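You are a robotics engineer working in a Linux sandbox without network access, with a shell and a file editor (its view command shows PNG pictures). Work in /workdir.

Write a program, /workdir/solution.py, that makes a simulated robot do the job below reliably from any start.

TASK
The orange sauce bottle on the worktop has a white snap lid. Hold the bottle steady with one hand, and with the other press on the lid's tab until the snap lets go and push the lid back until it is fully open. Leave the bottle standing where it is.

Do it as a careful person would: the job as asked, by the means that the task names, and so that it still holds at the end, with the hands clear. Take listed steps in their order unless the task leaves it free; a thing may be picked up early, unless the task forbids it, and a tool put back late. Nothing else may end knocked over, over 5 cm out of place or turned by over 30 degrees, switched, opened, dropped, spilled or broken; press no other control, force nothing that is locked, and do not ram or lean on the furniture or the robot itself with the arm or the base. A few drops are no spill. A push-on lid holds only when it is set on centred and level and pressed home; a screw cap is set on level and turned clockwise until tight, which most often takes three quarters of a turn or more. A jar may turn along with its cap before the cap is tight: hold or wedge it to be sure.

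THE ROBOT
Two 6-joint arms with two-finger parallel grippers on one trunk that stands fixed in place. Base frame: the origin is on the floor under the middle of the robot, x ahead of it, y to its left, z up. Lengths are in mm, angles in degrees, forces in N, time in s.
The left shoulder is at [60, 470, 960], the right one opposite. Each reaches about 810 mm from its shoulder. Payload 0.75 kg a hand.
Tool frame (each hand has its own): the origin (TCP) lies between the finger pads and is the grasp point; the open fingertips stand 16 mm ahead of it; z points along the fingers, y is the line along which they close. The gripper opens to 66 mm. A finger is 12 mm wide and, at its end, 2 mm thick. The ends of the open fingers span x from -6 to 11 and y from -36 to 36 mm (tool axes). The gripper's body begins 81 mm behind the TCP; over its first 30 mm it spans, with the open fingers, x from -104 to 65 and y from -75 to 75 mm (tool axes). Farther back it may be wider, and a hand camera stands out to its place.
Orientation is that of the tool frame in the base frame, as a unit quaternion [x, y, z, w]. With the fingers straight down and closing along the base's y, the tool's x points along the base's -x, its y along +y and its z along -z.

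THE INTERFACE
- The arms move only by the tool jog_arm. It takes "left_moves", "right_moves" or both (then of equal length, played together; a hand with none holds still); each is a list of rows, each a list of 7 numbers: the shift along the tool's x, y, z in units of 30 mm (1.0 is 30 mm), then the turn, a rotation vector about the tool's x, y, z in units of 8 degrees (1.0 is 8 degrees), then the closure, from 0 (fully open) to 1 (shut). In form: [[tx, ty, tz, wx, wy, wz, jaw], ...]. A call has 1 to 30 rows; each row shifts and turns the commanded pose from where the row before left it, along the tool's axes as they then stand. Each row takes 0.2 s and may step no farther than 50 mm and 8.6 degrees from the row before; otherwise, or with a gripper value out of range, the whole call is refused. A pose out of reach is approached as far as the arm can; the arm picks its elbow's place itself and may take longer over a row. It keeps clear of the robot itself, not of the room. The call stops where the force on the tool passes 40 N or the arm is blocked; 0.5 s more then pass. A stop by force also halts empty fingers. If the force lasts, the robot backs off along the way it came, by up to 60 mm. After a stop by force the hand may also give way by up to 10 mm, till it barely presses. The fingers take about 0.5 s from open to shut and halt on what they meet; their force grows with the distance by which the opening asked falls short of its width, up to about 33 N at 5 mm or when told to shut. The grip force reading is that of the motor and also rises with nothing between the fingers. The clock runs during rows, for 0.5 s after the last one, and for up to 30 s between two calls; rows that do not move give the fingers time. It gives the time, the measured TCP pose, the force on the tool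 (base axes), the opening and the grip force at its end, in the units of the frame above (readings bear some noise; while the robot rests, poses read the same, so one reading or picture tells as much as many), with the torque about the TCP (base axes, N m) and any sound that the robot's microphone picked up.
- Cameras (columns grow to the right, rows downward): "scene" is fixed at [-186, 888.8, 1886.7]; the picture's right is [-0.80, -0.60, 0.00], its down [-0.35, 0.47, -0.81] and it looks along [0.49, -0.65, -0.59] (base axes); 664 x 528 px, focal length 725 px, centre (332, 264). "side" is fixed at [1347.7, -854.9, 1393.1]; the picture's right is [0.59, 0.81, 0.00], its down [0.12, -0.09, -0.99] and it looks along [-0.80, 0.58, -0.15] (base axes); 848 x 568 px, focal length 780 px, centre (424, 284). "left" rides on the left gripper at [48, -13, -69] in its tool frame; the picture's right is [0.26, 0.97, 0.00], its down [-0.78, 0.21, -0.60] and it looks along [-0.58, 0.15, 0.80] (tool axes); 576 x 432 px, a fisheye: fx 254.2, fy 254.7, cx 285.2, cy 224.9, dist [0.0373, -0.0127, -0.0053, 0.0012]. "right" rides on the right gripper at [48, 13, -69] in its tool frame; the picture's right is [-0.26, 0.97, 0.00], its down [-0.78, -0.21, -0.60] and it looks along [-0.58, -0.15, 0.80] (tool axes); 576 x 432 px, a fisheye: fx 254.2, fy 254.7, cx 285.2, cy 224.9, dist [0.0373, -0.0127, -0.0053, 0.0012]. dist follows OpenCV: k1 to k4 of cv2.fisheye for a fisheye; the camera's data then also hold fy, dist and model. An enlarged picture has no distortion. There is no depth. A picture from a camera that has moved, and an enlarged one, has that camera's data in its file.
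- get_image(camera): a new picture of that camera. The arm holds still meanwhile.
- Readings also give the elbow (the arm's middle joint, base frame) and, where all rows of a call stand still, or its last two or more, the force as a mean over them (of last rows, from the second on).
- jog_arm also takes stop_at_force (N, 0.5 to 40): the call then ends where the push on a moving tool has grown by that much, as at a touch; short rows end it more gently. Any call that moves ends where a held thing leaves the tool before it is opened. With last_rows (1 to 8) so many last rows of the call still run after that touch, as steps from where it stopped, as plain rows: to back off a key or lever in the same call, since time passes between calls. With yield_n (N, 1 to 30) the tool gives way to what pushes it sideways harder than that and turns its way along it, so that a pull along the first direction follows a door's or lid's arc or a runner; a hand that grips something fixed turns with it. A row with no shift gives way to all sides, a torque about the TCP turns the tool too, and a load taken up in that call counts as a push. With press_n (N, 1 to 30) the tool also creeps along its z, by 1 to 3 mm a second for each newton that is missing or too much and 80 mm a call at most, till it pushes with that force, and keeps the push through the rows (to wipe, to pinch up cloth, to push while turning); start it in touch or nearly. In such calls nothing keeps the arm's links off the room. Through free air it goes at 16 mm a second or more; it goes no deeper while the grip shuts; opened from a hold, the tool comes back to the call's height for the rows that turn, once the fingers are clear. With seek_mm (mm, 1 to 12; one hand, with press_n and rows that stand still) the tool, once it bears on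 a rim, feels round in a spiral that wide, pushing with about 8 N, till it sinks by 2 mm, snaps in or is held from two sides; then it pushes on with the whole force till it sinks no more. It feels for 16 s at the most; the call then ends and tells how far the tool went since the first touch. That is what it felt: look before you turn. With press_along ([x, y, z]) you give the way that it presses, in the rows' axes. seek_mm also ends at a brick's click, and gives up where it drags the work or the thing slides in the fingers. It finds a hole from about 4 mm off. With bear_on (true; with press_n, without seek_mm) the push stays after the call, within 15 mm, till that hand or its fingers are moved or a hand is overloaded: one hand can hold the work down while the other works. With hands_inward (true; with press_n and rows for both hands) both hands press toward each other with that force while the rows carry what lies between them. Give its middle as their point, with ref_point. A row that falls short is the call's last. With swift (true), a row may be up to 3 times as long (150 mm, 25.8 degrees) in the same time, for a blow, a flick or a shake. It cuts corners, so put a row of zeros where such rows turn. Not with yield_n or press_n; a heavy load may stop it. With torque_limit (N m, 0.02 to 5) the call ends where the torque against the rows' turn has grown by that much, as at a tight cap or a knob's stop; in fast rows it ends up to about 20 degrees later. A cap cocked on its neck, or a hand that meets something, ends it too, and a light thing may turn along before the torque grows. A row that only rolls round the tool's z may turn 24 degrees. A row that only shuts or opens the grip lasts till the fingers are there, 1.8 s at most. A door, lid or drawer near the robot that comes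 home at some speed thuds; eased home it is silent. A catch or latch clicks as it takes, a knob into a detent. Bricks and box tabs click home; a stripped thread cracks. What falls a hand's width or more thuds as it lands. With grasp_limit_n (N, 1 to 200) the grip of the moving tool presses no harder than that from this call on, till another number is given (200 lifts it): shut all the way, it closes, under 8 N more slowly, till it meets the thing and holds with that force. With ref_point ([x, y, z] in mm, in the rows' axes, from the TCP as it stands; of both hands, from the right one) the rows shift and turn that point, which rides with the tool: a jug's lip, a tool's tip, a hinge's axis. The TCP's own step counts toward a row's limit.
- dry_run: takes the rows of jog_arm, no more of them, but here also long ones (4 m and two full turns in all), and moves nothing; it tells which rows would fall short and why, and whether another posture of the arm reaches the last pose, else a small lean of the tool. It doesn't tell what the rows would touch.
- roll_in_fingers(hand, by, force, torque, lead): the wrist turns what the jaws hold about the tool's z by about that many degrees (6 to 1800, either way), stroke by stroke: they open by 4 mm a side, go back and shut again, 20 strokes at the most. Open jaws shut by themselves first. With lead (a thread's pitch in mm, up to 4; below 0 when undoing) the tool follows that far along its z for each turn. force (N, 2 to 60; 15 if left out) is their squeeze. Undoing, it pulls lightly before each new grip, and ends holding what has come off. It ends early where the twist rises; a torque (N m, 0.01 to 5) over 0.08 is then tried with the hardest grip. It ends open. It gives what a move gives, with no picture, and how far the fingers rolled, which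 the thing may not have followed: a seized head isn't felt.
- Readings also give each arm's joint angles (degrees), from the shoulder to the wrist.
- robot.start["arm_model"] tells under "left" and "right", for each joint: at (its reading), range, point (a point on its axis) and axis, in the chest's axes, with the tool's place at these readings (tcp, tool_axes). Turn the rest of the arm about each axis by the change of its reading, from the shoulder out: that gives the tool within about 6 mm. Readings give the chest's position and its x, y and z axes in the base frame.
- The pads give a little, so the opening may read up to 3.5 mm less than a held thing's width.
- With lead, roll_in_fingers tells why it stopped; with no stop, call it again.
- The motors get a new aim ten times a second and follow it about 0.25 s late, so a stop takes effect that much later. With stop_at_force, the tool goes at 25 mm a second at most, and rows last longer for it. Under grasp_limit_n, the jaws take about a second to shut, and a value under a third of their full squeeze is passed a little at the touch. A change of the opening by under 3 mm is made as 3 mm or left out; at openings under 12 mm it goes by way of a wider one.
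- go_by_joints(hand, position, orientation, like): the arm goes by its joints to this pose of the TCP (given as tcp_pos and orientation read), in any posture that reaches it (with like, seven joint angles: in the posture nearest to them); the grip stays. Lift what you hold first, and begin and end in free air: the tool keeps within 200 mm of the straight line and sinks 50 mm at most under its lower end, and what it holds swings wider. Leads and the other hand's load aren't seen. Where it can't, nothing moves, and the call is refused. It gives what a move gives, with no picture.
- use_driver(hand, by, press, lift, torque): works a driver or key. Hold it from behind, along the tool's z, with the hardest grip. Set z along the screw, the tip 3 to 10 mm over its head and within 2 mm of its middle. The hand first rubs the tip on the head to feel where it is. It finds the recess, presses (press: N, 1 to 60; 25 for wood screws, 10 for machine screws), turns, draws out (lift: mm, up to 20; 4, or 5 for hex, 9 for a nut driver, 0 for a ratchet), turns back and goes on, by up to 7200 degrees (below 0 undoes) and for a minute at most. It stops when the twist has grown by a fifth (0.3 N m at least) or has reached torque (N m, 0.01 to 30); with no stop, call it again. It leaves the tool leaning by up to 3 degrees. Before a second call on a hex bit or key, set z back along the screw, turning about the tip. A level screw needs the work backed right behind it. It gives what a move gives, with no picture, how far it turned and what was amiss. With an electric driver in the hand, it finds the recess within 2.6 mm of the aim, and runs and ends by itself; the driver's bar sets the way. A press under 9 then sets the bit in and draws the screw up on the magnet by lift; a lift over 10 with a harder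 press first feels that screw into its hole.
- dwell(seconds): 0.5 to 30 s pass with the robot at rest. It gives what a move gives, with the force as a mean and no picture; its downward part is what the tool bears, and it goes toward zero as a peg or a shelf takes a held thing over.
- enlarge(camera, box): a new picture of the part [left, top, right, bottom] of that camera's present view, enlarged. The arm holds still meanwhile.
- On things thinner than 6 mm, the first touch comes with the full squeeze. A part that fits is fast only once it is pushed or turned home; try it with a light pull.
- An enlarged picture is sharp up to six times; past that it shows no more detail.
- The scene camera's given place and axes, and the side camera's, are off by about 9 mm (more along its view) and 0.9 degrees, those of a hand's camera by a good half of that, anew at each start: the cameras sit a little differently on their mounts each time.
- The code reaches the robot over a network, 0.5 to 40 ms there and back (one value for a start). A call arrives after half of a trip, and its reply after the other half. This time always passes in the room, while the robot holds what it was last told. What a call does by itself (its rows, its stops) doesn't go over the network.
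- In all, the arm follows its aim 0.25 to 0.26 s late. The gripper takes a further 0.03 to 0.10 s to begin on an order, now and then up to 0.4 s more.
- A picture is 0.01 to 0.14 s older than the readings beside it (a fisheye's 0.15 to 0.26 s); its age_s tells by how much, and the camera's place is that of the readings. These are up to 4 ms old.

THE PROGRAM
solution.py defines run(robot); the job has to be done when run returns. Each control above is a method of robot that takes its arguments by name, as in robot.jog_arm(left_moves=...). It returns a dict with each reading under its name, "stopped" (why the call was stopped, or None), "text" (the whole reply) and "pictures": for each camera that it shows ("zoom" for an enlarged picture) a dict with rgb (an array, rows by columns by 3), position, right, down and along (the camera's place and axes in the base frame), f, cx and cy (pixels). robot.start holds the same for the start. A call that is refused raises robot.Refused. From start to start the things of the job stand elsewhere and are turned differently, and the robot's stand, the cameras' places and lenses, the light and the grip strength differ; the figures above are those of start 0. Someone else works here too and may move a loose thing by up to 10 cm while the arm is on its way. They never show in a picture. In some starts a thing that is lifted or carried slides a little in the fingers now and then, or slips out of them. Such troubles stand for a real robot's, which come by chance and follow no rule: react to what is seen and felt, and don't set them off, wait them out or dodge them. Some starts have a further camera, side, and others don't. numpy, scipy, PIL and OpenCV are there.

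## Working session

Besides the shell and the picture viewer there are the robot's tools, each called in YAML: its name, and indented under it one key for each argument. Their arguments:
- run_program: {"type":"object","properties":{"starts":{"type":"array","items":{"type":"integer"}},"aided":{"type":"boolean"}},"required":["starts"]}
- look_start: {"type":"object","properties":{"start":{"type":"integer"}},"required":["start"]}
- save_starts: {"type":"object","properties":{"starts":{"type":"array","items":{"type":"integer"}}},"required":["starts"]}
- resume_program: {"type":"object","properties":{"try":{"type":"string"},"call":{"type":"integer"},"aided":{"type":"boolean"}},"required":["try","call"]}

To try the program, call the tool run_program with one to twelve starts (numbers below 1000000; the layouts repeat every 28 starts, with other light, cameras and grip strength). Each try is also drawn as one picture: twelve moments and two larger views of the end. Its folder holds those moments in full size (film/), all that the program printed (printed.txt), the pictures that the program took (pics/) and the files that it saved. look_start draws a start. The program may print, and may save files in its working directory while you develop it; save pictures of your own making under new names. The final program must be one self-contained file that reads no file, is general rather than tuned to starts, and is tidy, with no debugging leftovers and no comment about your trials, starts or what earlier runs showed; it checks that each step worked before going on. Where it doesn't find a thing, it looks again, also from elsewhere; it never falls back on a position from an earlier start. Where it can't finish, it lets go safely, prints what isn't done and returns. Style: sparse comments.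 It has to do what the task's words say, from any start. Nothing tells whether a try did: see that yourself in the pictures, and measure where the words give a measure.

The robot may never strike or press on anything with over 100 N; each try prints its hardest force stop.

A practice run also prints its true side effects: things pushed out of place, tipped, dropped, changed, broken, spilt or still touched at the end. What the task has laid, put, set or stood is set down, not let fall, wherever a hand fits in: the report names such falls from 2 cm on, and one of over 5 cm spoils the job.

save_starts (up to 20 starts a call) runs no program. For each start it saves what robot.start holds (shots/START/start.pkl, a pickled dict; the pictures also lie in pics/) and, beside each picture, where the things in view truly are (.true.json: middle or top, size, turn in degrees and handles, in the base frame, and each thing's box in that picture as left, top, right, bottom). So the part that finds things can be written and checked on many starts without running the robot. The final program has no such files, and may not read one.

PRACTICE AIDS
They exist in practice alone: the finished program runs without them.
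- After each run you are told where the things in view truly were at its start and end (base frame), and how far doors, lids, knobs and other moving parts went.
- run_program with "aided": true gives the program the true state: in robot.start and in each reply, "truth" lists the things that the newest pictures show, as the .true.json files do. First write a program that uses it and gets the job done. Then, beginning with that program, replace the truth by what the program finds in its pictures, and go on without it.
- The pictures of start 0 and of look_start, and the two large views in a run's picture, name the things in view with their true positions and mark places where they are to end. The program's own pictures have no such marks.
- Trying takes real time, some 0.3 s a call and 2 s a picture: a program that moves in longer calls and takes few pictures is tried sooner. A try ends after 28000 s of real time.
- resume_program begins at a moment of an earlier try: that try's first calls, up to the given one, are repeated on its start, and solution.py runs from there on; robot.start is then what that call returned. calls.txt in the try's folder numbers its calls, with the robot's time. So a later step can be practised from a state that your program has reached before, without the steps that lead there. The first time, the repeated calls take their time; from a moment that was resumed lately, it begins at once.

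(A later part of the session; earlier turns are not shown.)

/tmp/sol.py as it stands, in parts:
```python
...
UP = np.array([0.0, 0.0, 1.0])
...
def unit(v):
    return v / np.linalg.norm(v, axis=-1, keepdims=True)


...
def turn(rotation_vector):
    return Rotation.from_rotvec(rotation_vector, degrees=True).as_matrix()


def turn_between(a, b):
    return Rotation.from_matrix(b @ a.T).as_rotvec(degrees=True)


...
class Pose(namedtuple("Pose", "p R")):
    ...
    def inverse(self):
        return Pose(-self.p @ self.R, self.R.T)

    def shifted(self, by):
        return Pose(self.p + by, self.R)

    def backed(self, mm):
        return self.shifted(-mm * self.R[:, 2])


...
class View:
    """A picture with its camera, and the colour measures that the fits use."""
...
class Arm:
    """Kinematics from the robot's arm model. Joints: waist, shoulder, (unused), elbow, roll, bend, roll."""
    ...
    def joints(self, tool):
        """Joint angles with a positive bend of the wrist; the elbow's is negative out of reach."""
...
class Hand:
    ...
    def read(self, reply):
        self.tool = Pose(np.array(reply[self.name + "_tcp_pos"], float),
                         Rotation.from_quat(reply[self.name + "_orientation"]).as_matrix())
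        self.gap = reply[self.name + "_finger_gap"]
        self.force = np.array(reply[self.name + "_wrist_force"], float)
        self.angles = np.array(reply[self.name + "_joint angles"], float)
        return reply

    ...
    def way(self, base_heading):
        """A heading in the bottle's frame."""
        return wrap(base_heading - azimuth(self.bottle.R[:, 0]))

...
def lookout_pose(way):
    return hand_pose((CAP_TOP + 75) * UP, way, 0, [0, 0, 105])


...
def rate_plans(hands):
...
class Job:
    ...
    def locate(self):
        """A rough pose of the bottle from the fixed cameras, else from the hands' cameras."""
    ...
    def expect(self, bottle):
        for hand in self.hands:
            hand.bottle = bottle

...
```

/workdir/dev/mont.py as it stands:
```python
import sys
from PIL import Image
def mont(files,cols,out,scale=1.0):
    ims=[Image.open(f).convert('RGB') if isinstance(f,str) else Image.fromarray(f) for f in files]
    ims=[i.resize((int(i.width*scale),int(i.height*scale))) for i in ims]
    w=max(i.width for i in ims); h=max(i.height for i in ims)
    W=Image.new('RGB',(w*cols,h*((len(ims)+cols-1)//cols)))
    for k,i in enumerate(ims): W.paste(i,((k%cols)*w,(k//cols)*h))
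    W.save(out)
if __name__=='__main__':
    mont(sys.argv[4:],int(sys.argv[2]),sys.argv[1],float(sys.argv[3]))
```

run_program:
  starts: [2,11,13,23]
  aided: true

```text
start 2: the program crashed; ended at 2 s after 4 calls; force stops 0; side effects: none; picture: runs/011_start2/film.png
truly, at the start (base frame, mm): burger sauce bottle middle [494.0, -146.0, 1012.0], turned 100.0 degrees; burger sauce bottle flip lid middle [494.0, -146.0, 1114.0], turned to -0.0 degrees (shut 0.0, open 150.0)
truly, at the end (base frame, mm): burger sauce bottle middle [494.0, -146.0, 1012.0], turned 100.0 degrees; burger sauce bottle flip lid middle [494.0, -146.0, 1114.0], turned to -0.0 degrees (shut 0.0, open 150.0)
truly, parts that move: burger sauce bottle flip lid turns from 0 (shut) to 150 (open) degrees: -0 at the start, -0 to -0 on the way, -0 at the end
REFUSED go_by_joints it found no way there; nothing moved
REFUSED go_by_joints it found no way there; nothing moved
REFUSED go_by_joints it found no way there; nothing moved
Traceback (most recent call last):
  File "solution.py", line 850, in run
    try: _run(Proxy(robot))
         ~~~~^^^^^^^^^^^^^^
  File "solution.py", line 780, in run
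    job.take_position()
    ~~~~~~~~~~~~~~~~~^^
  File "solution.py", line 816, in g
    try: r = f(self, *a, **k)
             ~^^^^^^^^^^^^^^^
  File "solution.py", line 700, in take_position
    hand.travel(expected @ lookout_pose(hand.way(h)))
    ~~~~~~~~~~~^^^^^^^^^^^^^^^^^^^^^^^^^^^^^^^^^^^^^^
  File "solution.py", line 512, in travel
    raise Trouble(f"the {self.name} arm finds no way to the bottle")
<run_path>.Trouble: the right arm finds no way to the bottle

start 11: the program crashed; ended at 55 s after 63 calls; force stops 0; side effects: ketchup is still touched; picture: runs/011_start11/film.png
truly, at the start (base frame, mm): burger sauce bottle middle [519.0, -113.0, 1012.0], turned 171.0 degrees; burger sauce bottle flip lid middle [519.0, -113.0, 1114.0], turned to -0.0 degrees (shut 0.0, open 150.0)
truly, at the end (base frame, mm): burger sauce bottle middle [518.0, -114.0, 1012.0], turned 171.0 degrees; burger sauce bottle flip lid middle [517.0, -121.0, 1126.0], turned to 38.0 degrees (shut 0.0, open 150.0)
truly, parts that move: burger sauce bottle flip lid turns from 0 (shut) to 150 (open) degrees: -0 at the start, -0 to 38 on the way, 38 at the end
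take left psi 35 p6 hold -27 mounts [ 2.6  5.5 -2.5]0.86 [ 5.7 -2.2 -8.6]0.97 
Traceback (most recent call last):
  File "solution.py", line 850, in run
    try: _run(Proxy(robot))
         ~~~~^^^^^^^^^^^^^^
  File "solution.py", line 783, in run
    job.measure_lid()
    ~~~~~~~~~~~~~~~^^
  File "solution.py", line 816, in g
    try: r = f(self, *a, **k)
             ~^^^^^^^^^^^^^^^
  File "solution.py", line 731, in measure_lid
    view, covered = hand.track(LID_BOX, lid_shut=False)
                    ~~~~~~~~~~^^^^^^^^^^^^^^^^^^^^^^^^^
  File "solution.py", line 589, in track
    raise Trouble(f"the {self.name} hand lost sight of the bottle")
<run_path>.Trouble: the left hand lost sight of the bottle

start 13: the program crashed; ended at 38 s after 40 calls; force stops 0; side effects: ketchup is still touched; ketchup lid is still touched; picture: runs/011_start13/film.png
truly, at the start (base frame, mm): burger sauce bottle middle [316.0, -184.0, 1012.0], turned -84.0 degrees; burger sauce bottle flip lid middle [316.0, -184.0, 1114.0], turned to -0.0 degrees (shut 0.0, open 150.0)
truly, at the end (base frame, mm): burger sauce bottle middle [316.0, -184.0, 1012.0], turned -84.0 degrees; burger sauce bottle flip lid middle [317.0, -184.0, 1120.0], turned to 15.3 degrees (shut 0.0, open 150.0); casserole drawer middle [555.0, -275.0, 745.0], slid to 0.0 (shut 0.0, open 456.0)
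truly, parts that move: burger sauce bottle flip lid turns from 0 (shut) to 150 (open) degrees: -0 at the start, -0 to 15.3 on the way, 15.3 at the end; casserole drawer slides from 0 (shut) to 456 (open) mm: 0 at the start, 0 to 0 on the way, 0 at the end
take right psi 19 p18 hold 89 mounts [ 4.7 -0.4  0.6]0.95 [-1.4 -0.5  0.7]0.96 
Traceback (most recent call last):
  File "solution.py", line 850, in run
    try: _run(Proxy(robot))
         ~~~~^^^^^^^^^^^^^^
  File "solution.py", line 783, in run
    job.measure_lid()
    ~~~~~~~~~~~~~~~^^
  File "solution.py", line 816, in g
    try: r = f(self, *a, **k)
             ~^^^^^^^^^^^^^^^
  File "solution.py", line 731, in measure_lid
    view, covered = hand.track(LID_BOX, lid_shut=False)
                    ~~~~~~~~~~^^^^^^^^^^^^^^^^^^^^^^^^^
  File "solution.py", line 589, in track
    raise Trouble(f"the {self.name} hand lost sight of the bottle")
<run_path>.Trouble: the right hand lost sight of the bottle

start 23: the program crashed; ended at 39 s after 40 calls; force stops 0; side effects: ketchup is still touched; picture: runs/011_start23/film.png
truly, at the start (base frame, mm): burger sauce bottle middle [510.0, 14.0, 1012.0], turned -150.0 degrees; burger sauce bottle flip lid middle [510.0, 14.0, 1114.0], turned to -0.0 degrees (shut 0.0, open 150.0)
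truly, at the end (base frame, mm): burger sauce bottle middle [510.0, 16.0, 1012.0], turned -150.0 degrees; burger sauce bottle flip lid middle [510.0, 16.0, 1118.0], turned to 9.6 degrees (shut 0.0, open 150.0); casserole drawer middle [605.0, -225.0, 745.0], slid to 0.0 (shut 0.0, open 456.0)
truly, parts that move: burger sauce bottle flip lid turns from 0 (shut) to 150 (open) degrees: -0 at the start, -0 to 9.6 on the way, 9.6 at the end; casserole drawer slides from 0 (shut) to 456 (open) mm: 0 at the start, 0 to 0 on the way, 0 at the end
take left psi -1 p18 hold -60 mounts [ 4.5  0.8 -8.3]0.97 [ 3.4 -6.  -3.2]1.00 
Traceback (most recent call last):
  File "solution.py", line 850, in run
    try: _run(Proxy(robot))
         ~~~~^^^^^^^^^^^^^^
  File "solution.py", line 783, in run
    job.measure_lid()
    ~~~~~~~~~~~~~~~^^
  File "solution.py", line 816, in g
    try: r = f(self, *a, **k)
             ~^^^^^^^^^^^^^^^
  File "solution.py", line 731, in measure_lid
    view, covered = hand.track(LID_BOX, lid_shut=False)
                    ~~~~~~~~~~^^^^^^^^^^^^^^^^^^^^^^^^^
  File "solution.py", line 589, in track
    raise Trouble(f"the {self.name} hand lost sight of the bottle")
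<run_path>.Trouble: the left hand lost sight of the bottle
```

```bash
cd /workdir && cat runs/011_start11/trace.txt | cut -c1-170
```

```text
[  1   0.0] search q 0.97 1.00 lead 0.82 [ 521.6 -107.3 1099.9] yaw 82 B[519, -113, 1012] y171 t0 L-0.0
[  1   0.0] == locate  B[519, -113, 1012] y171 t0 L-0.0
[  3   5.9]   jog l tip [ 71.8  48.6 288.8] err [-1.5 -0.7 -0.9] F [-10.1  12.4  -2.5] gap 66.0 B[519, -113, 1012] y171 t0 L-0.0
[  5   5.9] search q 0.92 0.77 lead 0.71 [ 521.8 -108.5 1108.6] yaw 81 B[519, -113, 1012] y171 t0 L-0.0
[  7  11.1]   jog r tip [-76.   43.4 287.4] err [ 0.5 -0.7 -2.3] F [-1.5 -1.6  1.9] gap 66.0 B[519, -113, 1012] y171 t0 L-0.0
[  9  11.1] search q 0.87 1.00 lead 0.67 [ 522.1 -119.1 1112.7] yaw 79 B[519, -113, 1012] y171 t0 L-0.0
[  9  11.1] == take_position left psi 35 p6 hold -27 mounts [ 2.6  5.5 -2.5]0.86 [ 5.7 -2.2 -8.6]0.97 B[519, -113, 1012] y171 t0 L-0.0
[ 10  14.7]   jog r tip [-59.7  31.3 218.2] err [0.2 0.4 0.1] F [0.5 1.2 7.1] gap 66.0 B[519, -113, 1012] y171 t0 L-0.0
[ 11  14.7]  track q 0.90 1.00 moved [ -7.6 -11.2   2. ] turn [-0.3 -0.  -0.7]
[ 12  16.4]   jog r tip [-47.3  23.3 172.2] err [-0.7 -0.6  0. ] F [0.9 0.4 6.2] gap 66.0 B[519, -113, 1012] y171 t0 L-0.0
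[ 13  16.4]  track q 0.97 0.99 moved [-4.3 -6.7 -0.2] turn [-0.1 -0.1 -0.5]
[ 14  17.6]   jog r tip [-24.4  10.9 166.2] err [-4.6  0.7 -5.8] F [-12.3  -7.1  -0.4] gap 66.0 B[519, -113, 1012] y171 t0 L-0.0
[ 15  18.6]   jog r tip [-19.2   9.5 171.3] err [ 0.5 -0.8 -0.7] F [-13.1  -7.3  -1.2] gap 66.0 B[519, -113, 1012] y171 t0 L-0.0
[ 16  18.6]  track q 0.92 0.98 moved [0.9 1.  2. ] turn [ 0.2 -0.1 -0.2]
[ 17  19.8]   jog r tip [ -5.    1.7 168.3] err [-1.2 -0.2 -1.6] F [-11.7  -8.    0.8] gap 66.0 B[519, -113, 1012] y171 t0 L-0.0
[ 18  21.0]   jog r tip [ 11.9  -5.2 170.3] err [0.6 0.6 2.2] F [-8.8 -6.7  1. ] gap 66.0 B[519, -113, 1012] y171 t0 L-0.0
[ 19  21.0]  track q 0.87 0.98 moved [ 0.7  1.1 -2. ] turn [0.3 0.3 0. ]
[ 20  22.0]   jog r tip [ 12.2  -5.8 171.2] err [ 0.9 -0.1  2.9] F [-4.1 -0.2  4. ] gap 66.0 B[519, -113, 1012] y171 t0 L-0.0
[ 21  22.0]  track q 0.89 0.98 moved [-0.5  0.1 -0.9] turn [-0.3 -0.1  0.2]
[ 22  23.1]   jog r tip [ 10.7  -5.7 167.8] err [-0.5  0.1 -0.4] F [2.3 2.  5.5] gap 66.0 B[519, -113, 1012] y171 t0 L-0.0
[ 23  23.1]  track q 0.87 0.99 moved [-0.4 -0.2 -1.1] turn [-0.2  0.   0.1]
[ 24  24.7]   jog r tip [ 10.5  -6.3 168.3] err  F [2.4 1.1 3.1] gap 53.4 B[519, -113, 1012] y171 t0 L-0.0
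[ 25  26.8]   jog r tip [  8.8  -6.3 169.4] err  F [ 5.9  2.8 19.4] gap 53.2 B[519, -113, 1012] y171 t0 L-0.0
[ 26  26.8]  track q 0.81 1.00 moved [-1.4 -0.9  1.6] turn [ 0.2 -0.3  0. ]
[ 26  26.8] == take_hold gap 53.2 [ -3.4   2.  159.2] B[519, -113, 1012] y171 t0 L-0.0
[ 27  26.8]  track q 0.85 0.91 moved [-0.5  0.3 -0.2] turn [ 0.1 -0.2  0.1]
[ 28  28.8]   jog l tip [ 82.   13.7 226.3] err [1.4 0.5 5.6] F [-2.8  0.6  4.5] gap 66.0 B[518, -113, 1012] y172 t0 L-0.0
[ 29  28.8]  track q 0.89 0.88 moved [ 0.9 -0.8  1.2] turn [-0.1 -0.6  0.7]
[ 30  30.6]   jog l tip [ 81.3  13.2 224.7] err  F [-4.   4.2  2.3] gap 0.0 B[518, -113, 1012] y171 t0 L-0.0
[ 31  32.2]   jog l tip [ 45.3  -2.4 186.3] err [ 3.3 -1.2 -3.2] F [-12.7  14.1   1.3] gap 0.0 B[518, -113, 1012] y172 t0 L-0.0
[ 32  32.2]  track q 0.30 0.93 moved [-0.1 -1.1 -1.3] turn [0.  0.4 0. ]
[ 33  33.4]   jog l tip [ 31.3  -1.5 190. ] err [ 3.3 -0.4  0.4] F [-14.1  14.9   1.2] gap 0.0 B[518, -113, 1012] y171 t0 L-0.0
[ 34  34.4]   jog l tip [ 27.4  -0.7 189.1] err [-0.6  0.5 -0.5] F [-10.8  14.3  -0.4] gap 0.0 B[518, -113, 1012] y171 t0 L-0.0
[ 35  34.4]  track q 0.15 0.91 moved [-0.7  0.9 -0.2] turn [ 0.1  0.  -0. ]
[ 36  35.4]   jog l tip [ 27.8  -1.5 189.3] err [-0.2 -0.3 -0.3] F [-13.6  14.3  -0.6] gap 0.0 B[518, -113, 1012] y172 t0 L-0.0
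[ 37  35.4]  track q 0.15 0.89 moved [ 0.4 -0.2  0. ] turn [-0. -0. -0.]
[ 38  36.5]   jog l tip [ 28.6  -2.4 188.9] err [ 0.6 -1.2 -0.7] F [-5.5  3.8  2.2] gap 0.0 B[518, -113, 1012] y172 t0 L-0.0
[ 39  36.5]  track q 0.20 0.91 moved [-0.1 -0.  -0.1] turn [-0.   0.1 -0. ]
[ 40  37.5]   jog l tip [ 26.6  -2.6 192.9] err [ 5.6 -1.5  3.3] F [-13.2  15.3   0.2] gap 0.0 B[518, -113, 1012] y172 t0 L-0.0
[ 41  38.5]   jog l tip [ 20.9  -1.1 189.1] err [-0.1  0.  -0.6] F [-12.5  16.9   0.8] gap 0.0 B[518, -114, 1012] y171 t0 L-0.0
[ 42  38.5]  track q 0.10 0.89 moved [-0.3 -0.2 -0.3] turn [ 0.2  0.1 -0. ]
[ 43  39.5]   jog l tip [ 21.   -1.1 189.3] err [-0.   0.  -0.3] F [-13.8  15.   -0.4] gap 0.0 B[518, -114, 1012] y171 t0 L-0.0
[ 44  39.5]  track q 0.10 0.90 moved [ 0.1 -0.3  0.3] turn [ 0.1 -0.  -0. ]
[ 45  40.6]   jog l tip [ 21.7  -1.7 189.4] err [ 0.7 -0.6 -0.2] F [-11.7  14.1   1. ] gap 0.0 B[518, -114, 1012] y171 t0 L-0.0
[ 46  40.6]  track q 0.10 0.89 moved [-0.1  0.3 -0.2] turn [-0. -0. -0.]
[ 47  41.6]   jog l tip [ 22.6  -3.2 191.1] err [ 1.6 -2.   1.4] F [-2.2  1.8  2.5] gap 0.0 B[518, -114, 1012] y171 t0 L-0.0
[ 48  42.6]   jog l tip [ 22.5  -3.2 188.9] err [ 1.4 -2.  -0.6] F [-1.4  1.2 -0.3] gap 0.0 B[518, -114, 1012] y172 t0 L-0.0
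[ 49  43.5]   jog l tip [ 22.2  -3.  189.1] err [ 1.1 -1.8 -0.5] F [ 5.3 -5.6  3. ] gap 0.0 B[518, -114, 1012] y172 t0 L-0.0
[ 50  44.5]   jog l tip [ 21.4  -2.  188.1] err [ 0.4 -0.8 -1.4] F [ 4.3 -3.2  1.8] gap 0.0 B[518, -114, 1012] y172 t0 L-0.0
[ 51  44.5]  track q 0.10 0.92 moved [-0.1  0.2  0.3] turn [-0.1  0.1 -0. ]
[ 52  45.5]   jog l tip [ 21.3  -1.5 186.3] err [ 1.3 -0.3 -7. ] F [-3.2  3.  -1.9] gap 0.0 B[518, -114, 1012] y171 t0 L-0.0
[ 53  46.5]   jog l tip [ 21.3  -2.  187.1] err [ 1.3 -0.8 -5. ] F [-2.6  6.1 -2.2] gap 0.0 B[518, -114, 1012] y172 t0 L-0.0
[ 54  47.4]   jog l tip [ 21.1  -2.6 189.6] err [ 1.1 -1.3 -3.4] F [-8.   9.7 -4.5] gap 0.0 B[518, -114, 1012] y171 t0 L-0.0
[ 55  48.3]   jog l tip [ 21.   -3.6 192.7] err [ 1.  -2.3 -2.8] F [-5.8 11.9 -5.6] gap 0.0 B[518, -114, 1012] y171 t0 L-0.0
[ 56  49.3]   jog l tip [ 21.   -3.5 193.1] err [ 1.  -2.2 -5.5] F [-1.9  5.4 -6.2] gap 0.0 B[518, -114, 1012] y171 t0 L-0.0
[ 57  50.2]   jog l tip [ 20.9  -3.4 194.3] err [ 0.9 -2.1 -4.8] F [13.  -8.4 -6.2] gap 0.0 B[518, -114, 1012] y171 t0 L-0.0
[ 58  51.1]   jog l tip [ 20.9  -2.6 195. ] err [ 1.  -1.4 -5.2] F [ 5.3  1.  -9.8] gap 0.0 B[518, -114, 1012] y171 t0 L-0.0
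[ 59  52.1]   jog l tip [ 20.5  -2.5 196.8] err [ 0.5 -1.3 -4.2] F [ 5.8  1.2 -9.4] gap 0.0 B[518, -114, 1012] y171 t1 L1.6
[ 60  53.0]   jog l tip [ 19.5  -1.6 202. ] err [-0.5 -0.5 -0.8] F [  3.1   5.2 -12. ] gap 0.0 B[519, -115, 1012] y171 t1 L8.5
[ 61  53.9]   jog l tip [ 19.6  -1.3 205.1] err [-0.3 -0.2 -2.8] F [  5.2   0.4 -10.7] gap 0.0 B[519, -115, 1012] y171 t1 L11.9
[ 62  54.9]   jog l tip [ 11.4   9.7 225.9] err [-8.6 10.5 14.5] F [ 2.8 -1.4 -7.1] gap 0.0 B[518, -114, 1012] y171 t0 L38.0
[ 62  54.9] == lift_tab  B[518, -114, 1012] y171 t0 L38.0
[ 63  54.9]  track q 0.19 0.00 moved [ 1.8 -4.3 -0.8] turn [-0.1 -0.5 -0.1]
[ 63  54.9] TROUBLE in measure_lid the left hand lost sight of the bottle
```

```bash
cd /workdir && cat runs/011_start23/trace.txt | cut -c1-170; tail -22 runs/011_start13/trace.txt | cut -c1-170; cat runs/011_start2/trace.txt
```

```text
[  1   0.0] search q 0.95 0.65 lead 0.82 [ 498.5    3.1 1089. ] yaw 120 B[510, 14, 1012] y-150 t0 L-0.0
[  1   0.0] == locate  B[510, 14, 1012] y-150 t0 L-0.0
[  3   6.0]   jog l tip [ 87.6   0.4 288. ] err [-0.7  0.4 -1.8] F [-0.2 -0.2  4.3] gap 66.0 B[510, 14, 1012] y-150 t0 L-0.0
[  5   6.0] search q 0.75 0.99 lead 0.69 [ 518.3   23.1 1108.7] yaw 121 B[510, 14, 1012] y-150 t0 L-0.0
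[  7  11.1]   jog r tip [-45.3  76.  288.7] err [-1.  -0.4 -1.1] F [ 2.6 -0.2  4. ] gap 66.0 B[510, 14, 1012] y-150 t0 L-0.0
[  9  11.1] search q 0.81 0.93 lead 0.66 [ 502.6   13.9 1095.6] yaw 120 B[510, 14, 1012] y-150 t0 L-0.0
[  9  11.1] == take_position left psi -1 p18 hold -60 mounts [ 4.5  0.8 -8.3]0.97 [ 3.4 -6.  -3.2]1.00 B[510, 14, 1012] y-150 t0 L-0.0
[ 10  14.5]   jog r tip [-32.7  59.  215.1] err [ 1.1  1.  -2.7] F [-4.3 -4.7  3.4] gap 66.0 B[510, 14, 1012] y-150 t0 L-0.0
[ 11  14.5]  track q 0.86 0.89 moved [ 1.1 -1.  -1.6] turn [-0.1  0.1  0.4]
[ 12  16.1]   jog r tip [-25.2  43.9 171.3] err [ 1.1 -1.2 -0.5] F [-6.6 -6.8  3.9] gap 66.0 B[510, 14, 1012] y-150 t0 L-0.0
[ 13  16.1]  track q 0.93 0.97 moved [ 0.3 -0.9  1.2] turn [0.  0.2 0.3]
[ 14  17.5]   jog r tip [ -8.3  19.4 172.4] err [2.8 0.  0.2] F [-13.9 -12.9  -0.9] gap 66.0 B[510, 14, 1012] y-150 t0 L-0.0
[ 15  17.5]  track q 0.86 0.97 moved [ 0.2 -0.6  1.1] turn [-0.  -0.2  0.1]
[ 16  18.7]   jog r tip [ -2.    3.1 171.1] err [ 0.2 -0.7  1. ] F [-14.4 -14.1  -0.8] gap 66.0 B[510, 14, 1012] y-150 t0 L-0.0
[ 17  19.9]   jog r tip [  7.3  -9.5 167.2] err [ 0.9  1.5 -0.7] F [-13.4 -13.5   0.6] gap 66.0 B[510, 14, 1012] y-150 t0 L-0.0
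[ 18  19.9]  track q 0.91 0.95 moved [ 0.2 -0.1  0. ] turn [ 0.3 -0.1 -0.1]
[ 19  21.5]   jog r tip [  6.8 -10.1 167.5] err  F [-10.7 -13.    0.5] gap 47.4 B[510, 14, 1012] y-150 t0 L-0.0
[ 20  23.6]   jog r tip [  8.5 -10.5 168.4] err  F [ 2.7  2.6 18.4] gap 47.1 B[510, 16, 1012] y-150 t1 L-0.0
[ 21  23.6]  track q 0.86 0.82 moved [ 2.8 -1.2  0.4] turn [-0.8 -0.4 -0.3]
[ 21  23.6] == take_hold gap 47.1 [ -3.3   5.3 158. ] B[510, 16, 1012] y-150 t1 L-0.0
[ 22  23.6]  track q 0.74 0.97 moved [ 2.5 -1.1 -0.1] turn [-0.7 -0.3 -0.2]
[ 23  25.3]   jog l tip [ 86.3   3.2 224. ] err [1.3 3.5 3.5] F [ 0.3 -2.1  6.3] gap 66.0 B[510, 16, 1012] y-150 t1 L-0.0
[ 24  25.3]  track q 0.76 0.98 moved [ 0.8 -3.3  0.9] turn [ 0.1 -0.3  0.3]
[ 25  27.2]   jog l tip [ 85.3   5.7 222.3] err  F [-0.4 -1.6  6.8] gap 0.0 B[510, 16, 1012] y-150 t1 L-0.0
[ 26  28.7]   jog l tip [ 42.4  -2.2 185.4] err [ 0.5 -2.3 -4. ] F [-10.6   9.2   0.2] gap 0.0 B[510, 16, 1012] y-150 t1 L-0.0
[ 27  28.7]  track q 0.65 0.97 moved [-0.7 -0.5 -1.2] turn [ 0.3 -0.5  0.1]
[ 28  30.0]   jog l tip [ 27.7   2.1 189.2] err [-0.4  2.  -0.4] F [-11.4  10.5   0.7] gap 0.0 B[510, 16, 1012] y-150 t1 L-0.0
[ 29  30.0]  track q 0.35 0.94 moved [ 0.3  0.3 -0.5] turn [-0.1  0.3  0.1]
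[ 30  31.0]   jog l tip [ 20.4   1.9 188.8] err [-0.6  1.9 -0.8] F [-12.    9.8   0.9] gap 0.0 B[510, 16, 1012] y-150 t1 L-0.0
[ 31  31.0]  track q 0.25 0.95 moved [ 0.2  0.3 -0.4] turn [ 0.1 -0.   0.1]
[ 32  32.0]   jog l tip [ 18.8   1.7 189.7] err [-1.1  1.7 -6.1] F [-8.9  7.2 -2.6] gap 0.0 B[510, 16, 1012] y-150 t1 L-0.0
[ 33  33.0]   jog l tip [ 17.3   1.9 190.7] err [-2.6  1.8 -4.7] F [-6.1  4.1 -5.3] gap 0.0 B[510, 16, 1012] y-150 t0 L-0.0
[ 34  33.9]   jog l tip [ 17.9  -0.8 192.6] err [-2.1 -0.7 -4.1] F [ 4.9 -4.4 -2.2] gap 0.0 B[510, 16, 1012] y-150 t0 L-0.0
[ 35  34.8]   jog l tip [ 18.3  -1.2 193. ] err [-1.7 -1.2 -5.5] F [ 9.8 -9.5 -3.8] gap 0.0 B[510, 16, 1012] y-150 t0 L-0.0
[ 36  35.7]   jog l tip [ 20.2  -0.1 196.4] err [ 0.2 -0.1 -2.6] F [ 14.8 -11.   -5.6] gap 0.0 B[510, 16, 1012] y-150 t0 L0.2
[ 37  36.7]   jog l tip [ 20.7   0.5 196.2] err [ 0.8  0.4 -5.9] F [  1.7  -2.3 -11.3] gap 0.0 B[510, 16, 1012] y-150 t0 L0.2
[ 38  37.7]   jog l tip [ 20.9  -0.9 198.4] err [ 1.  -0.9 -3.7] F [ 1.8 -2.  -8.9] gap 0.0 B[510, 16, 1012] y-150 t0 L2.9
[ 39  38.6]   jog l tip [ 21.   -0.7 211.8] err [ 0.9 -0.6  7.1] F [ 2.4  0.6 -7.9] gap 0.0 B[510, 16, 1012] y-150 t0 L9.6
[ 39  38.6] == lift_tab  B[510, 16, 1012] y-150 t0 L9.6
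[ 40  38.6]  track q 0.15 0.15 moved [-0.4  0.5  0.3] turn [-0.  0. -0.]
[ 40  38.6] TROUBLE in measure_lid the left hand lost sight of the bottle
[ 22  24.3]  track q 0.55 0.93 moved [-0.1  0.4 -0.5] turn [-0.  -0.3  1.2]
[ 22  24.3] == take_hold gap 41.1 [  0.3  -3.5 159.7] B[316, -184, 1012] y-84 t0 L-0.0
[ 23  24.3]  track q 0.72 0.95 moved [-0.5  0.6  0. ] turn [0.  0.  0.2]
[ 24  26.3]   jog r tip [ 84.5   7.3 225.7] err [ 0.9 -0.3  5. ] F [1.6 1.  6.1] gap 66.0 B[316, -184, 1012] y-84 t0 L-0.0
[ 25  26.3]  track q 0.74 0.98 moved [ 2.6 -3.9 -4.2] turn [0.4 0.6 1.1]
[ 26  28.1]   jog r tip [ 82.6   9.2 228.6] err  F [ 2.2 -2.3  3.4] gap 0.0 B[316, -184, 1012] y-84 t0 L-0.0
[ 27  29.7]   jog r tip [ 42.7  -1.3 191.5] err [ 0.7 -0.7  1.8] F [-2.6  0.9  5.5] gap 0.0 B[316, -184, 1012] y-84 t0 L-0.0
[ 28  29.7]  track q 0.55 1.00 moved [-0.1  2.7 -6. ] turn [-1.1  0.1  0.2]
[ 29  30.8]   jog r tip [ 41.8  -3.3 189.2] err [-0.2 -2.6 -0.4] F [-1.2  1.4  4.7] gap 0.0 B[316, -184, 1012] y-84 t0 L-0.0
[ 30  30.8]  track q 0.55 0.99 moved [ 0.4  1.  -0.3] turn [-0.1  0.4  0.2]
[ 31  31.9]   jog r tip [ 29.   -1.  185.3] err [ 1.  -0.3 -4.2] F [-2.9 -9.9 -0.8] gap 0.0 B[316, -184, 1012] y-84 t0 L-0.0
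[ 32  32.8]   jog r tip [ 27.4  -2.1 185.6] err [-0.6 -1.2 -3.9] F [-3.  -4.5 -5.2] gap 0.0 B[316, -184, 1012] y-84 t0 L-0.0
[ 33  33.7]   jog r tip [ 27.   -2.3 187.4] err [-0.9 -1.6 -2.1] F [-0.7  1.1 -5.4] gap 0.0 B[316, -184, 1012] y-84 t0 L-0.0
[ 34  33.7]  track q 0.50 0.99 moved [0.1 1.  0.1] turn [-0.1  0.1  0.1]
[ 35  34.8]   jog r tip [ 21.1  -2.3 190.8] err [ 0.2 -1.7  1.2] F [-2.5 -1.4 -6.5] gap 0.0 B[316, -184, 1012] y-84 t0 L-0.0
[ 36  34.8]  track q 0.30 0.99 moved [-0.5  0.4 -0.3] turn [-0.2 -0.1  0. ]
[ 37  35.9]   jog r tip [ 20.   -4.6 195. ] err [ 0.1 -3.9 -1.8] F [ -2.1   2.3 -10.2] gap 0.0 B[316, -184, 1012] y-84 t0 L-0.0
[ 38  36.8]   jog r tip [ 20.5  -3.5 197.1] err [ 0.6 -2.7 -3.7] F [ -0.6   9.7 -10.1] gap 0.0 B[316, -184, 1012] y-84 t0 L0.6
[ 39  37.7]   jog r tip [ 20.2   2.  208. ] err [0.1 2.6 4.7] F [-1.8  6.9 -5.7] gap 0.0 B[316, -184, 1012] y-84 t0 L15.3
[ 39  37.7] == lift_tab  B[316, -184, 1012] y-84 t0 L15.3
[ 40  37.7]  track q 0.00 0.35 moved [ 0. -0.  0.] turn [0. 0. 0.]
[ 40  37.7] TROUBLE in measure_lid the right hand lost sight of the bottle
[  1   0.0] search q 0.82 1.00 lead 0.57 [ 518.9 -162.8 1105.5] yaw 8 B[494, -146, 1012] y100 t0 L-0.0
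[  1   0.0] == locate  B[494, -146, 1012] y100 t0 L-0.0
[  1   0.0] REFUSED go_by_joints it found no way there; nothing moved
[  1   0.0] REFUSED go_by_joints it found no way there; nothing moved
[  1   0.0] REFUSED go_by_joints it found no way there; nothing moved
[  1   0.0] TROUBLE in take_position the right arm finds no way to the bottle
```

```bash
cd /workdir && cat > dev/t4.py <<'EOF'
import sys,pickle,json,re; sys.path.insert(0,'/tmp')
from sol import *
np.set_printoptions(precision=1,suppress=True,linewidth=200,floatmode='fixed')
for run in sys.argv[1:]:
    s=int(run.split('start')[1]); st=pickle.load(open(f'shots/{s%28}/start.pkl','rb')); t=json.load(open(f'shots/{s%28}/pics/000_scene.true.json'))['things'][0]
    B=Pose(np.array([*t['centre'][:2],914.]),turn((t['yaw']-90)*UP)); print(run)
    for e in pickle.load(open(f'runs/{run}/log.pkl','rb')):
        v=View(e['pic']); best=None
        for n in ('left','right'):
            tool0=Pose(np.array(st[n+'_tcp_pos']),Rotation.from_quat(st[n+'_orientation']).as_matrix()); v0=View(st['pictures'][n]); cam=tool0.inverse()@Pose(v0.position,v0.axes)
            tool=Pose(v.position,v.axes)@cam.inverse()
            if best is None or abs(tool.R[2,1])<best[0]: best=(abs(tool.R[2,1]),n,tool)
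        _,n,tool=best; true=B@(Pose(*e['pose']).inverse()@tool); q=Arm(st,n).joints(tool)
        print(e['n'],n[0],'dp base',true.p-tool.p,'dp tool',(true.p-tool.p)@tool.R,'rot tool',turn_between(tool.R,true.R)@tool.R,'q',q[[0,1,3,4,5,6]].round())
EOF
python3 dev/t4.py 011_start11 011_start13 011_start23
```

```text
011_start11
11 r dp base [-12.5  15.4  -8.8] dp tool [-11.6 -17.8   4.4] rot tool [ 2.1 -1.4 -8.0] q [ 23.0  -2.0 119.0 130.0  40.0  51.0]
13 r dp base [-13.8  16.4  -7.4] dp tool [-10.4 -19.8   3.9] rot tool [ 2.6 -1.3 -7.8] q [ 24.0   5.0 120.0 139.0  44.0  40.0]
16 r dp base [-13.8  16.3  -8.8] dp tool [-11.6 -19.6   3.9] rot tool [ 2.7 -1.5 -7.9] q [ 25.0  10.0 113.0 139.0  41.0  41.0]
19 r dp base [-14.3  16.3  -8.0] dp tool [-10.9 -20.0   3.4] rot tool [ 2.8 -1.5 -8.2] q [ 28.0  15.0 106.0 142.0  39.0  40.0]
21 r dp base [-14.1  16.8  -7.2] dp tool [-10.3 -20.2   4.0] rot tool [ 2.7 -1.4 -8.0] q [ 28.0  15.0 106.0 142.0  39.0  40.0]
23 r dp base [-13.7  16.8  -6.0] dp tool [ -9.0 -20.2   4.3] rot tool [ 2.6 -1.2 -7.9] q [ 28.0  15.0 107.0 142.0  40.0  39.0]
26 r dp base [-14.4  18.2  -7.3] dp tool [-10.7 -21.4   4.3] rot tool [ 3.0 -1.6 -7.6] q [ 28.0  16.0 108.0 146.0  44.0  35.0]
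27 l dp base [-2.9 -4.4 -4.4] dp tool [-4.5  4.4  2.7] rot tool [-0.1 -0.0  0.5] q [ 43.0  19.0  78.0 106.0  22.0  73.0]
29 l dp base [-2.0 -4.9 -5.1] dp tool [-5.1  3.9  3.4] rot tool [-0.8 -0.3  0.0] q [ 40.0  25.0  78.0 119.0  28.0  59.0]
32 l dp base [-3.6 -4.5 -4.1] dp tool [-4.1  5.2  2.4] rot tool [-0.8 -0.1  0.4] q [ 43.0  34.0  71.0 124.0  26.0  53.0]
35 l dp base [-2.9 -3.9 -4.0] dp tool [-4.1  4.3  2.2] rot tool [-0.8 -0.0  0.4] q [ 44.0  36.0  68.0 124.0  23.0  54.0]
37 l dp base [-3.2 -4.3 -4.1] dp tool [-4.1  4.8  2.4] rot tool [-0.8 -0.1  0.4] q [ 44.0  36.0  67.0 124.0  23.0  55.0]
39 l dp base [-3.2 -4.2 -3.9] dp tool [-4.0  4.7  2.3] rot tool [-0.8 -0.0  0.4] q [ 44.0  36.0  67.0 123.0  23.0  55.0]
42 l dp base [-3.4 -3.9 -3.8] dp tool [-3.9  4.8  2.0] rot tool [-0.8  0.2  0.4] q [ 45.0  37.0  66.0 123.0  22.0  55.0]
44 l dp base [-3.7 -4.0 -4.2] dp tool [-4.3  5.1  1.9] rot tool [-0.8  0.3  0.3] q [ 45.0  37.0  66.0 123.0  22.0  56.0]
46 l dp base [-3.4 -4.0 -3.9] dp tool [-4.0  4.8  2.1] rot tool [-0.7  0.3  0.3] q [ 45.0  37.0  66.0 121.0  22.0  57.0]
51 l dp base [-3.2 -3.9 -4.2] dp tool [-4.2  4.6  2.1] rot tool [-0.7  0.2  0.5] q [ 45.0  37.0  66.0 122.0  22.0  56.0]
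63 l dp base [-8.0 -5.0 -3.2] dp tool [-3.4  9.3  1.0] rot tool [-0.7 -0.1  0.0] q [ 46.0  35.0  63.0 115.0  20.0  65.0]
011_start13
11 l dp base [8.2 1.6 1.6] dp tool [ 1.7 -8.3 -0.7] rot tool [-2.3  1.1  0.4] q [ 59.0  18.0  92.0 124.0  30.0  52.0]
13 l dp base [7.3 1.2 2.1] dp tool [ 2.1 -7.4 -0.3] rot tool [-2.2  1.2  0.4] q [ 61.0  24.0  92.0 135.0  32.0  40.0]
16 l dp base [5.7 0.7 2.1] dp tool [ 2.2 -5.7 -0.1] rot tool [-1.6  1.4  0.4] q [ 62.0  29.0  84.0 133.0  29.0  43.0]
19 l dp base [4.2 1.1 2.7] dp tool [ 2.7 -4.3 -0.7] rot tool [-0.9  0.9  0.3] q [ 63.0  36.0  73.0 128.0  26.0  49.0]
22 l dp base [4.0 1.4 3.2] dp tool [ 3.3 -4.1 -0.8] rot tool [-2.1  0.8 -0.1] q [ 63.0  37.0  74.0 137.0  30.0  40.0]
23 r dp base [ 15.7 -15.4  -9.9] dp tool [-10.2  20.9   6.5] rot tool [-3.0 -2.6 -2.7] q [ 90.0 -38.0 138.0 -96.0  62.0 -79.0]
25 r dp base [ 18.4 -17.5  -7.4] dp tool [-6.2 24.5  7.6] rot tool [-4.1 -2.0 -3.5] q [ 101.0  -28.0  142.0 -100.0   75.0  -61.0]
28 r dp base [ 18.9 -20.0  -3.3] dp tool [-2.0 26.8  6.7] rot tool [-4.4 -1.4 -2.7] q [  88.0  -21.0  144.0 -110.0   67.0  -48.0]
30 r dp base [ 19.1 -19.2  -3.4] dp tool [-2.5 26.3  7.1] rot tool [-4.6 -1.1 -2.6] q [  88.0  -21.0  145.0 -110.0   65.0  -48.0]
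34 r dp base [ 19.1 -19.4  -3.5] dp tool [-2.5 26.4  6.9] rot tool [-4.7 -1.0 -2.6] q [  84.0  -21.0  145.0 -113.0   61.0  -47.0]
36 r dp base [ 18.5 -19.3  -3.2] dp tool [-2.2 26.0  6.5] rot tool [-4.7 -0.9 -2.4] q [  82.0  -21.0  144.0 -114.0   60.0  -47.0]
40 r dp base [ 18.0 -18.8  -3.0] dp tool [-2.0 25.4  6.3] rot tool [-4.7 -0.9 -2.5] q [  81.0  -24.0  143.0 -113.0   58.0  -51.0]
011_start23
11 r dp base [ 6.3 -1.5  7.5] dp tool [7.7 6.0 1.6] rot tool [-0.2  1.6 -1.2] q [ 38.0  10.0 105.0 133.0  30.0  43.0]
13 r dp base [ 7.0 -1.4  6.7] dp tool [6.9 6.6 2.0] rot tool [-0.6  1.7 -1.3] q [ 39.0  16.0 105.0 141.0  35.0  34.0]
15 r dp base [ 6.6 -2.0  6.5] dp tool [6.7 6.6 1.3] rot tool [-0.6  1.6 -1.2] q [ 41.0  21.0  97.0 141.0  33.0  35.0]
18 r dp base [ 7.0 -2.6  7.5] dp tool [7.7 7.2 0.9] rot tool [-0.5  1.3 -1.2] q [ 42.0  27.0  89.0 139.0  30.0  37.0]
21 r dp base [ 7.2 -5.3  7.1] dp tool [ 7.5  8.5 -0.9] rot tool [-0.1  1.8 -0.5] q [ 42.0  28.0  89.0 145.0  34.0  33.0]
22 l dp base [ -7.1 -12.8  -2.6] dp tool [-2.7 12.6  7.5] rot tool [-0.6 -1.4  0.7] q [ 35.0   1.0 105.0 121.0  29.0  56.0]
24 l dp base [ -8.8 -13.9  -2.9] dp tool [-3.2 14.6  7.5] rot tool [-0.9 -1.5  0.3] q [ 31.0   4.0 111.0 129.0  38.0  45.0]
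27 l dp base [-10.4 -13.1  -2.8] dp tool [-3.0 15.6  6.1] rot tool [-1.0 -1.4 -0.3] q [ 33.0  15.0 104.0 134.0  39.0  39.0]
29 l dp base [-10.2 -13.3  -2.7] dp tool [-2.9 15.5  6.3] rot tool [-1.1 -1.3 -0.0] q [ 34.0  17.0 101.0 135.0  38.0  39.0]
31 l dp base [ -9.9 -13.4  -2.6] dp tool [-2.7 15.4  6.4] rot tool [-1.2 -1.2 -0.1] q [ 35.0  18.0  99.0 136.0  37.0  38.0]
40 l dp base [ -9.5 -13.3  -2.8] dp tool [-3.1 14.9  6.4] rot tool [-1.2 -1.2 -0.0] q [ 35.0  16.0  98.0 134.0  35.0  41.0]
```

```bash
cd /workdir && cat > dev/e7.py <<'EOF'

np.set_printoptions(precision=1, suppress=True, linewidth=200)
def run(robot):
    job=Job(robot); job.expect(job.locate()); c=rate_plans(job.hands); p=min(c,key=c.get); h=p.opener
    home=h.tool; homeq=h.angles
    g=h.bottle@lookout_pose(h.way(p.opener_heading)); print(h.name,p.opener_heading,g.p,h.arm.joints(g))
    def go(g,like):
        kw={} if like is None else dict(like=list(map(float,like)))
        try:
            r=h.read(robot.go_by_joints(hand=h.name,position=g.p.tolist(),orientation=Rotation.from_matrix(g.R).as_quat().tolist(),**kw)); print('ok',h.angles,r['time_s']); return True
        except robot.Refused as e:
            print('refused',e); return False
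    d=g.p-h.tool.p
    print(robot.dry_run(**{h.name+'_moves':[[*(d@h.tool.R/30).tolist(),*(turn_between(h.tool.R,g.R)@h.tool.R/8).tolist(),0]]})['text'])
    inward=unit((h.arm.shoulder-g.backed(200).p)*[1,1,0])
    for off,up in ((0,0),(15,0),(40,0),(80,0),(150,30)):
        gg=g.shifted(off*inward+up*UP); print(off,h.arm.joints(gg))
        if go(gg,h.arm.joints(gg)): go(home,homeq)
        elif go(gg,None): go(home,homeq)
EOF
cat /tmp/sol.py dev/e7.py > solution.py; python3 dev/mont.py /tmp/m.png 7 0.42 $(for i in $(seq 0 27); do echo shots/$i/pics/000_side.png; done)
```

```text
(no output)
```

run_program:
  starts: [2]
  aided: true

```text
start 2: the program ran to its end; ended at 22 s after 12 calls; force stops 0; side effects: none; picture: runs/012_start2/film.png
truly, at the start (base frame, mm): burger sauce bottle middle [494.0, -146.0, 1012.0], turned 100.0 degrees; burger sauce bottle flip lid middle [494.0, -146.0, 1114.0], turned to -0.0 degrees (shut 0.0, open 150.0)
truly, at the end (base frame, mm): burger sauce bottle middle [494.0, -146.0, 1012.0], turned 100.0 degrees; burger sauce bottle flip lid middle [494.0, -146.0, 1114.0], turned to -0.0 degrees (shut 0.0, open 150.0)
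truly, parts that move: burger sauce bottle flip lid turns from 0 (shut) to 150 (open) degrees: -0 at the start, -0 to -0 on the way, -0 at the end
right 104 [ 544.2 -264.7 1197.2] [  1.3  39.1   0.   42.8  91.8 102.6  98.3]
right hand would fall short: row 1 (row 1: joint 5 at its end (1 is at the shoulder); short by 229.0 mm and 80.0 degrees; another posture of the arm reaches the last pose)
0 [  1.3  39.1   0.   42.8  91.8 102.6  98.3]
refused it found no way there; nothing moved
refused it found no way there; nothing moved
15 [  1.3  34.4   0.   51.2  91.  102.7  94.5]
ok [  1.1  34.3   0.   52.6  90.3 102.8  93.9] 4.6
ok [  0.1 -17.7   0.   90.5  -0.1 108.8   0.2] 7.1
40 [  1.3  27.8   0.   62.3  90.  102.7  89.9]
ok [  1.1  28.    0.   62.9  89.2 102.9  89.8] 9.6
ok [  0.  -17.8   0.   90.6   0.  108.8   0.2] 12.1
80 [  1.3  19.    0.   76.2  88.8 102.7  84.7]
ok [  1.1  19.3   0.   76.7  88.1 103.   84.6] 14.5
ok [  0.  -17.9   0.   90.6   0.1 108.7   0. ] 17.0
150 [  1.3   4.7   0.   90.5  88.8 102.7  84.7]
ok [  1.1   4.8   0.   91.   88.  102.8  84.7] 19.5
ok [  0.1 -17.9   0.   90.7   0.1 108.7   0.1] 21.9
```

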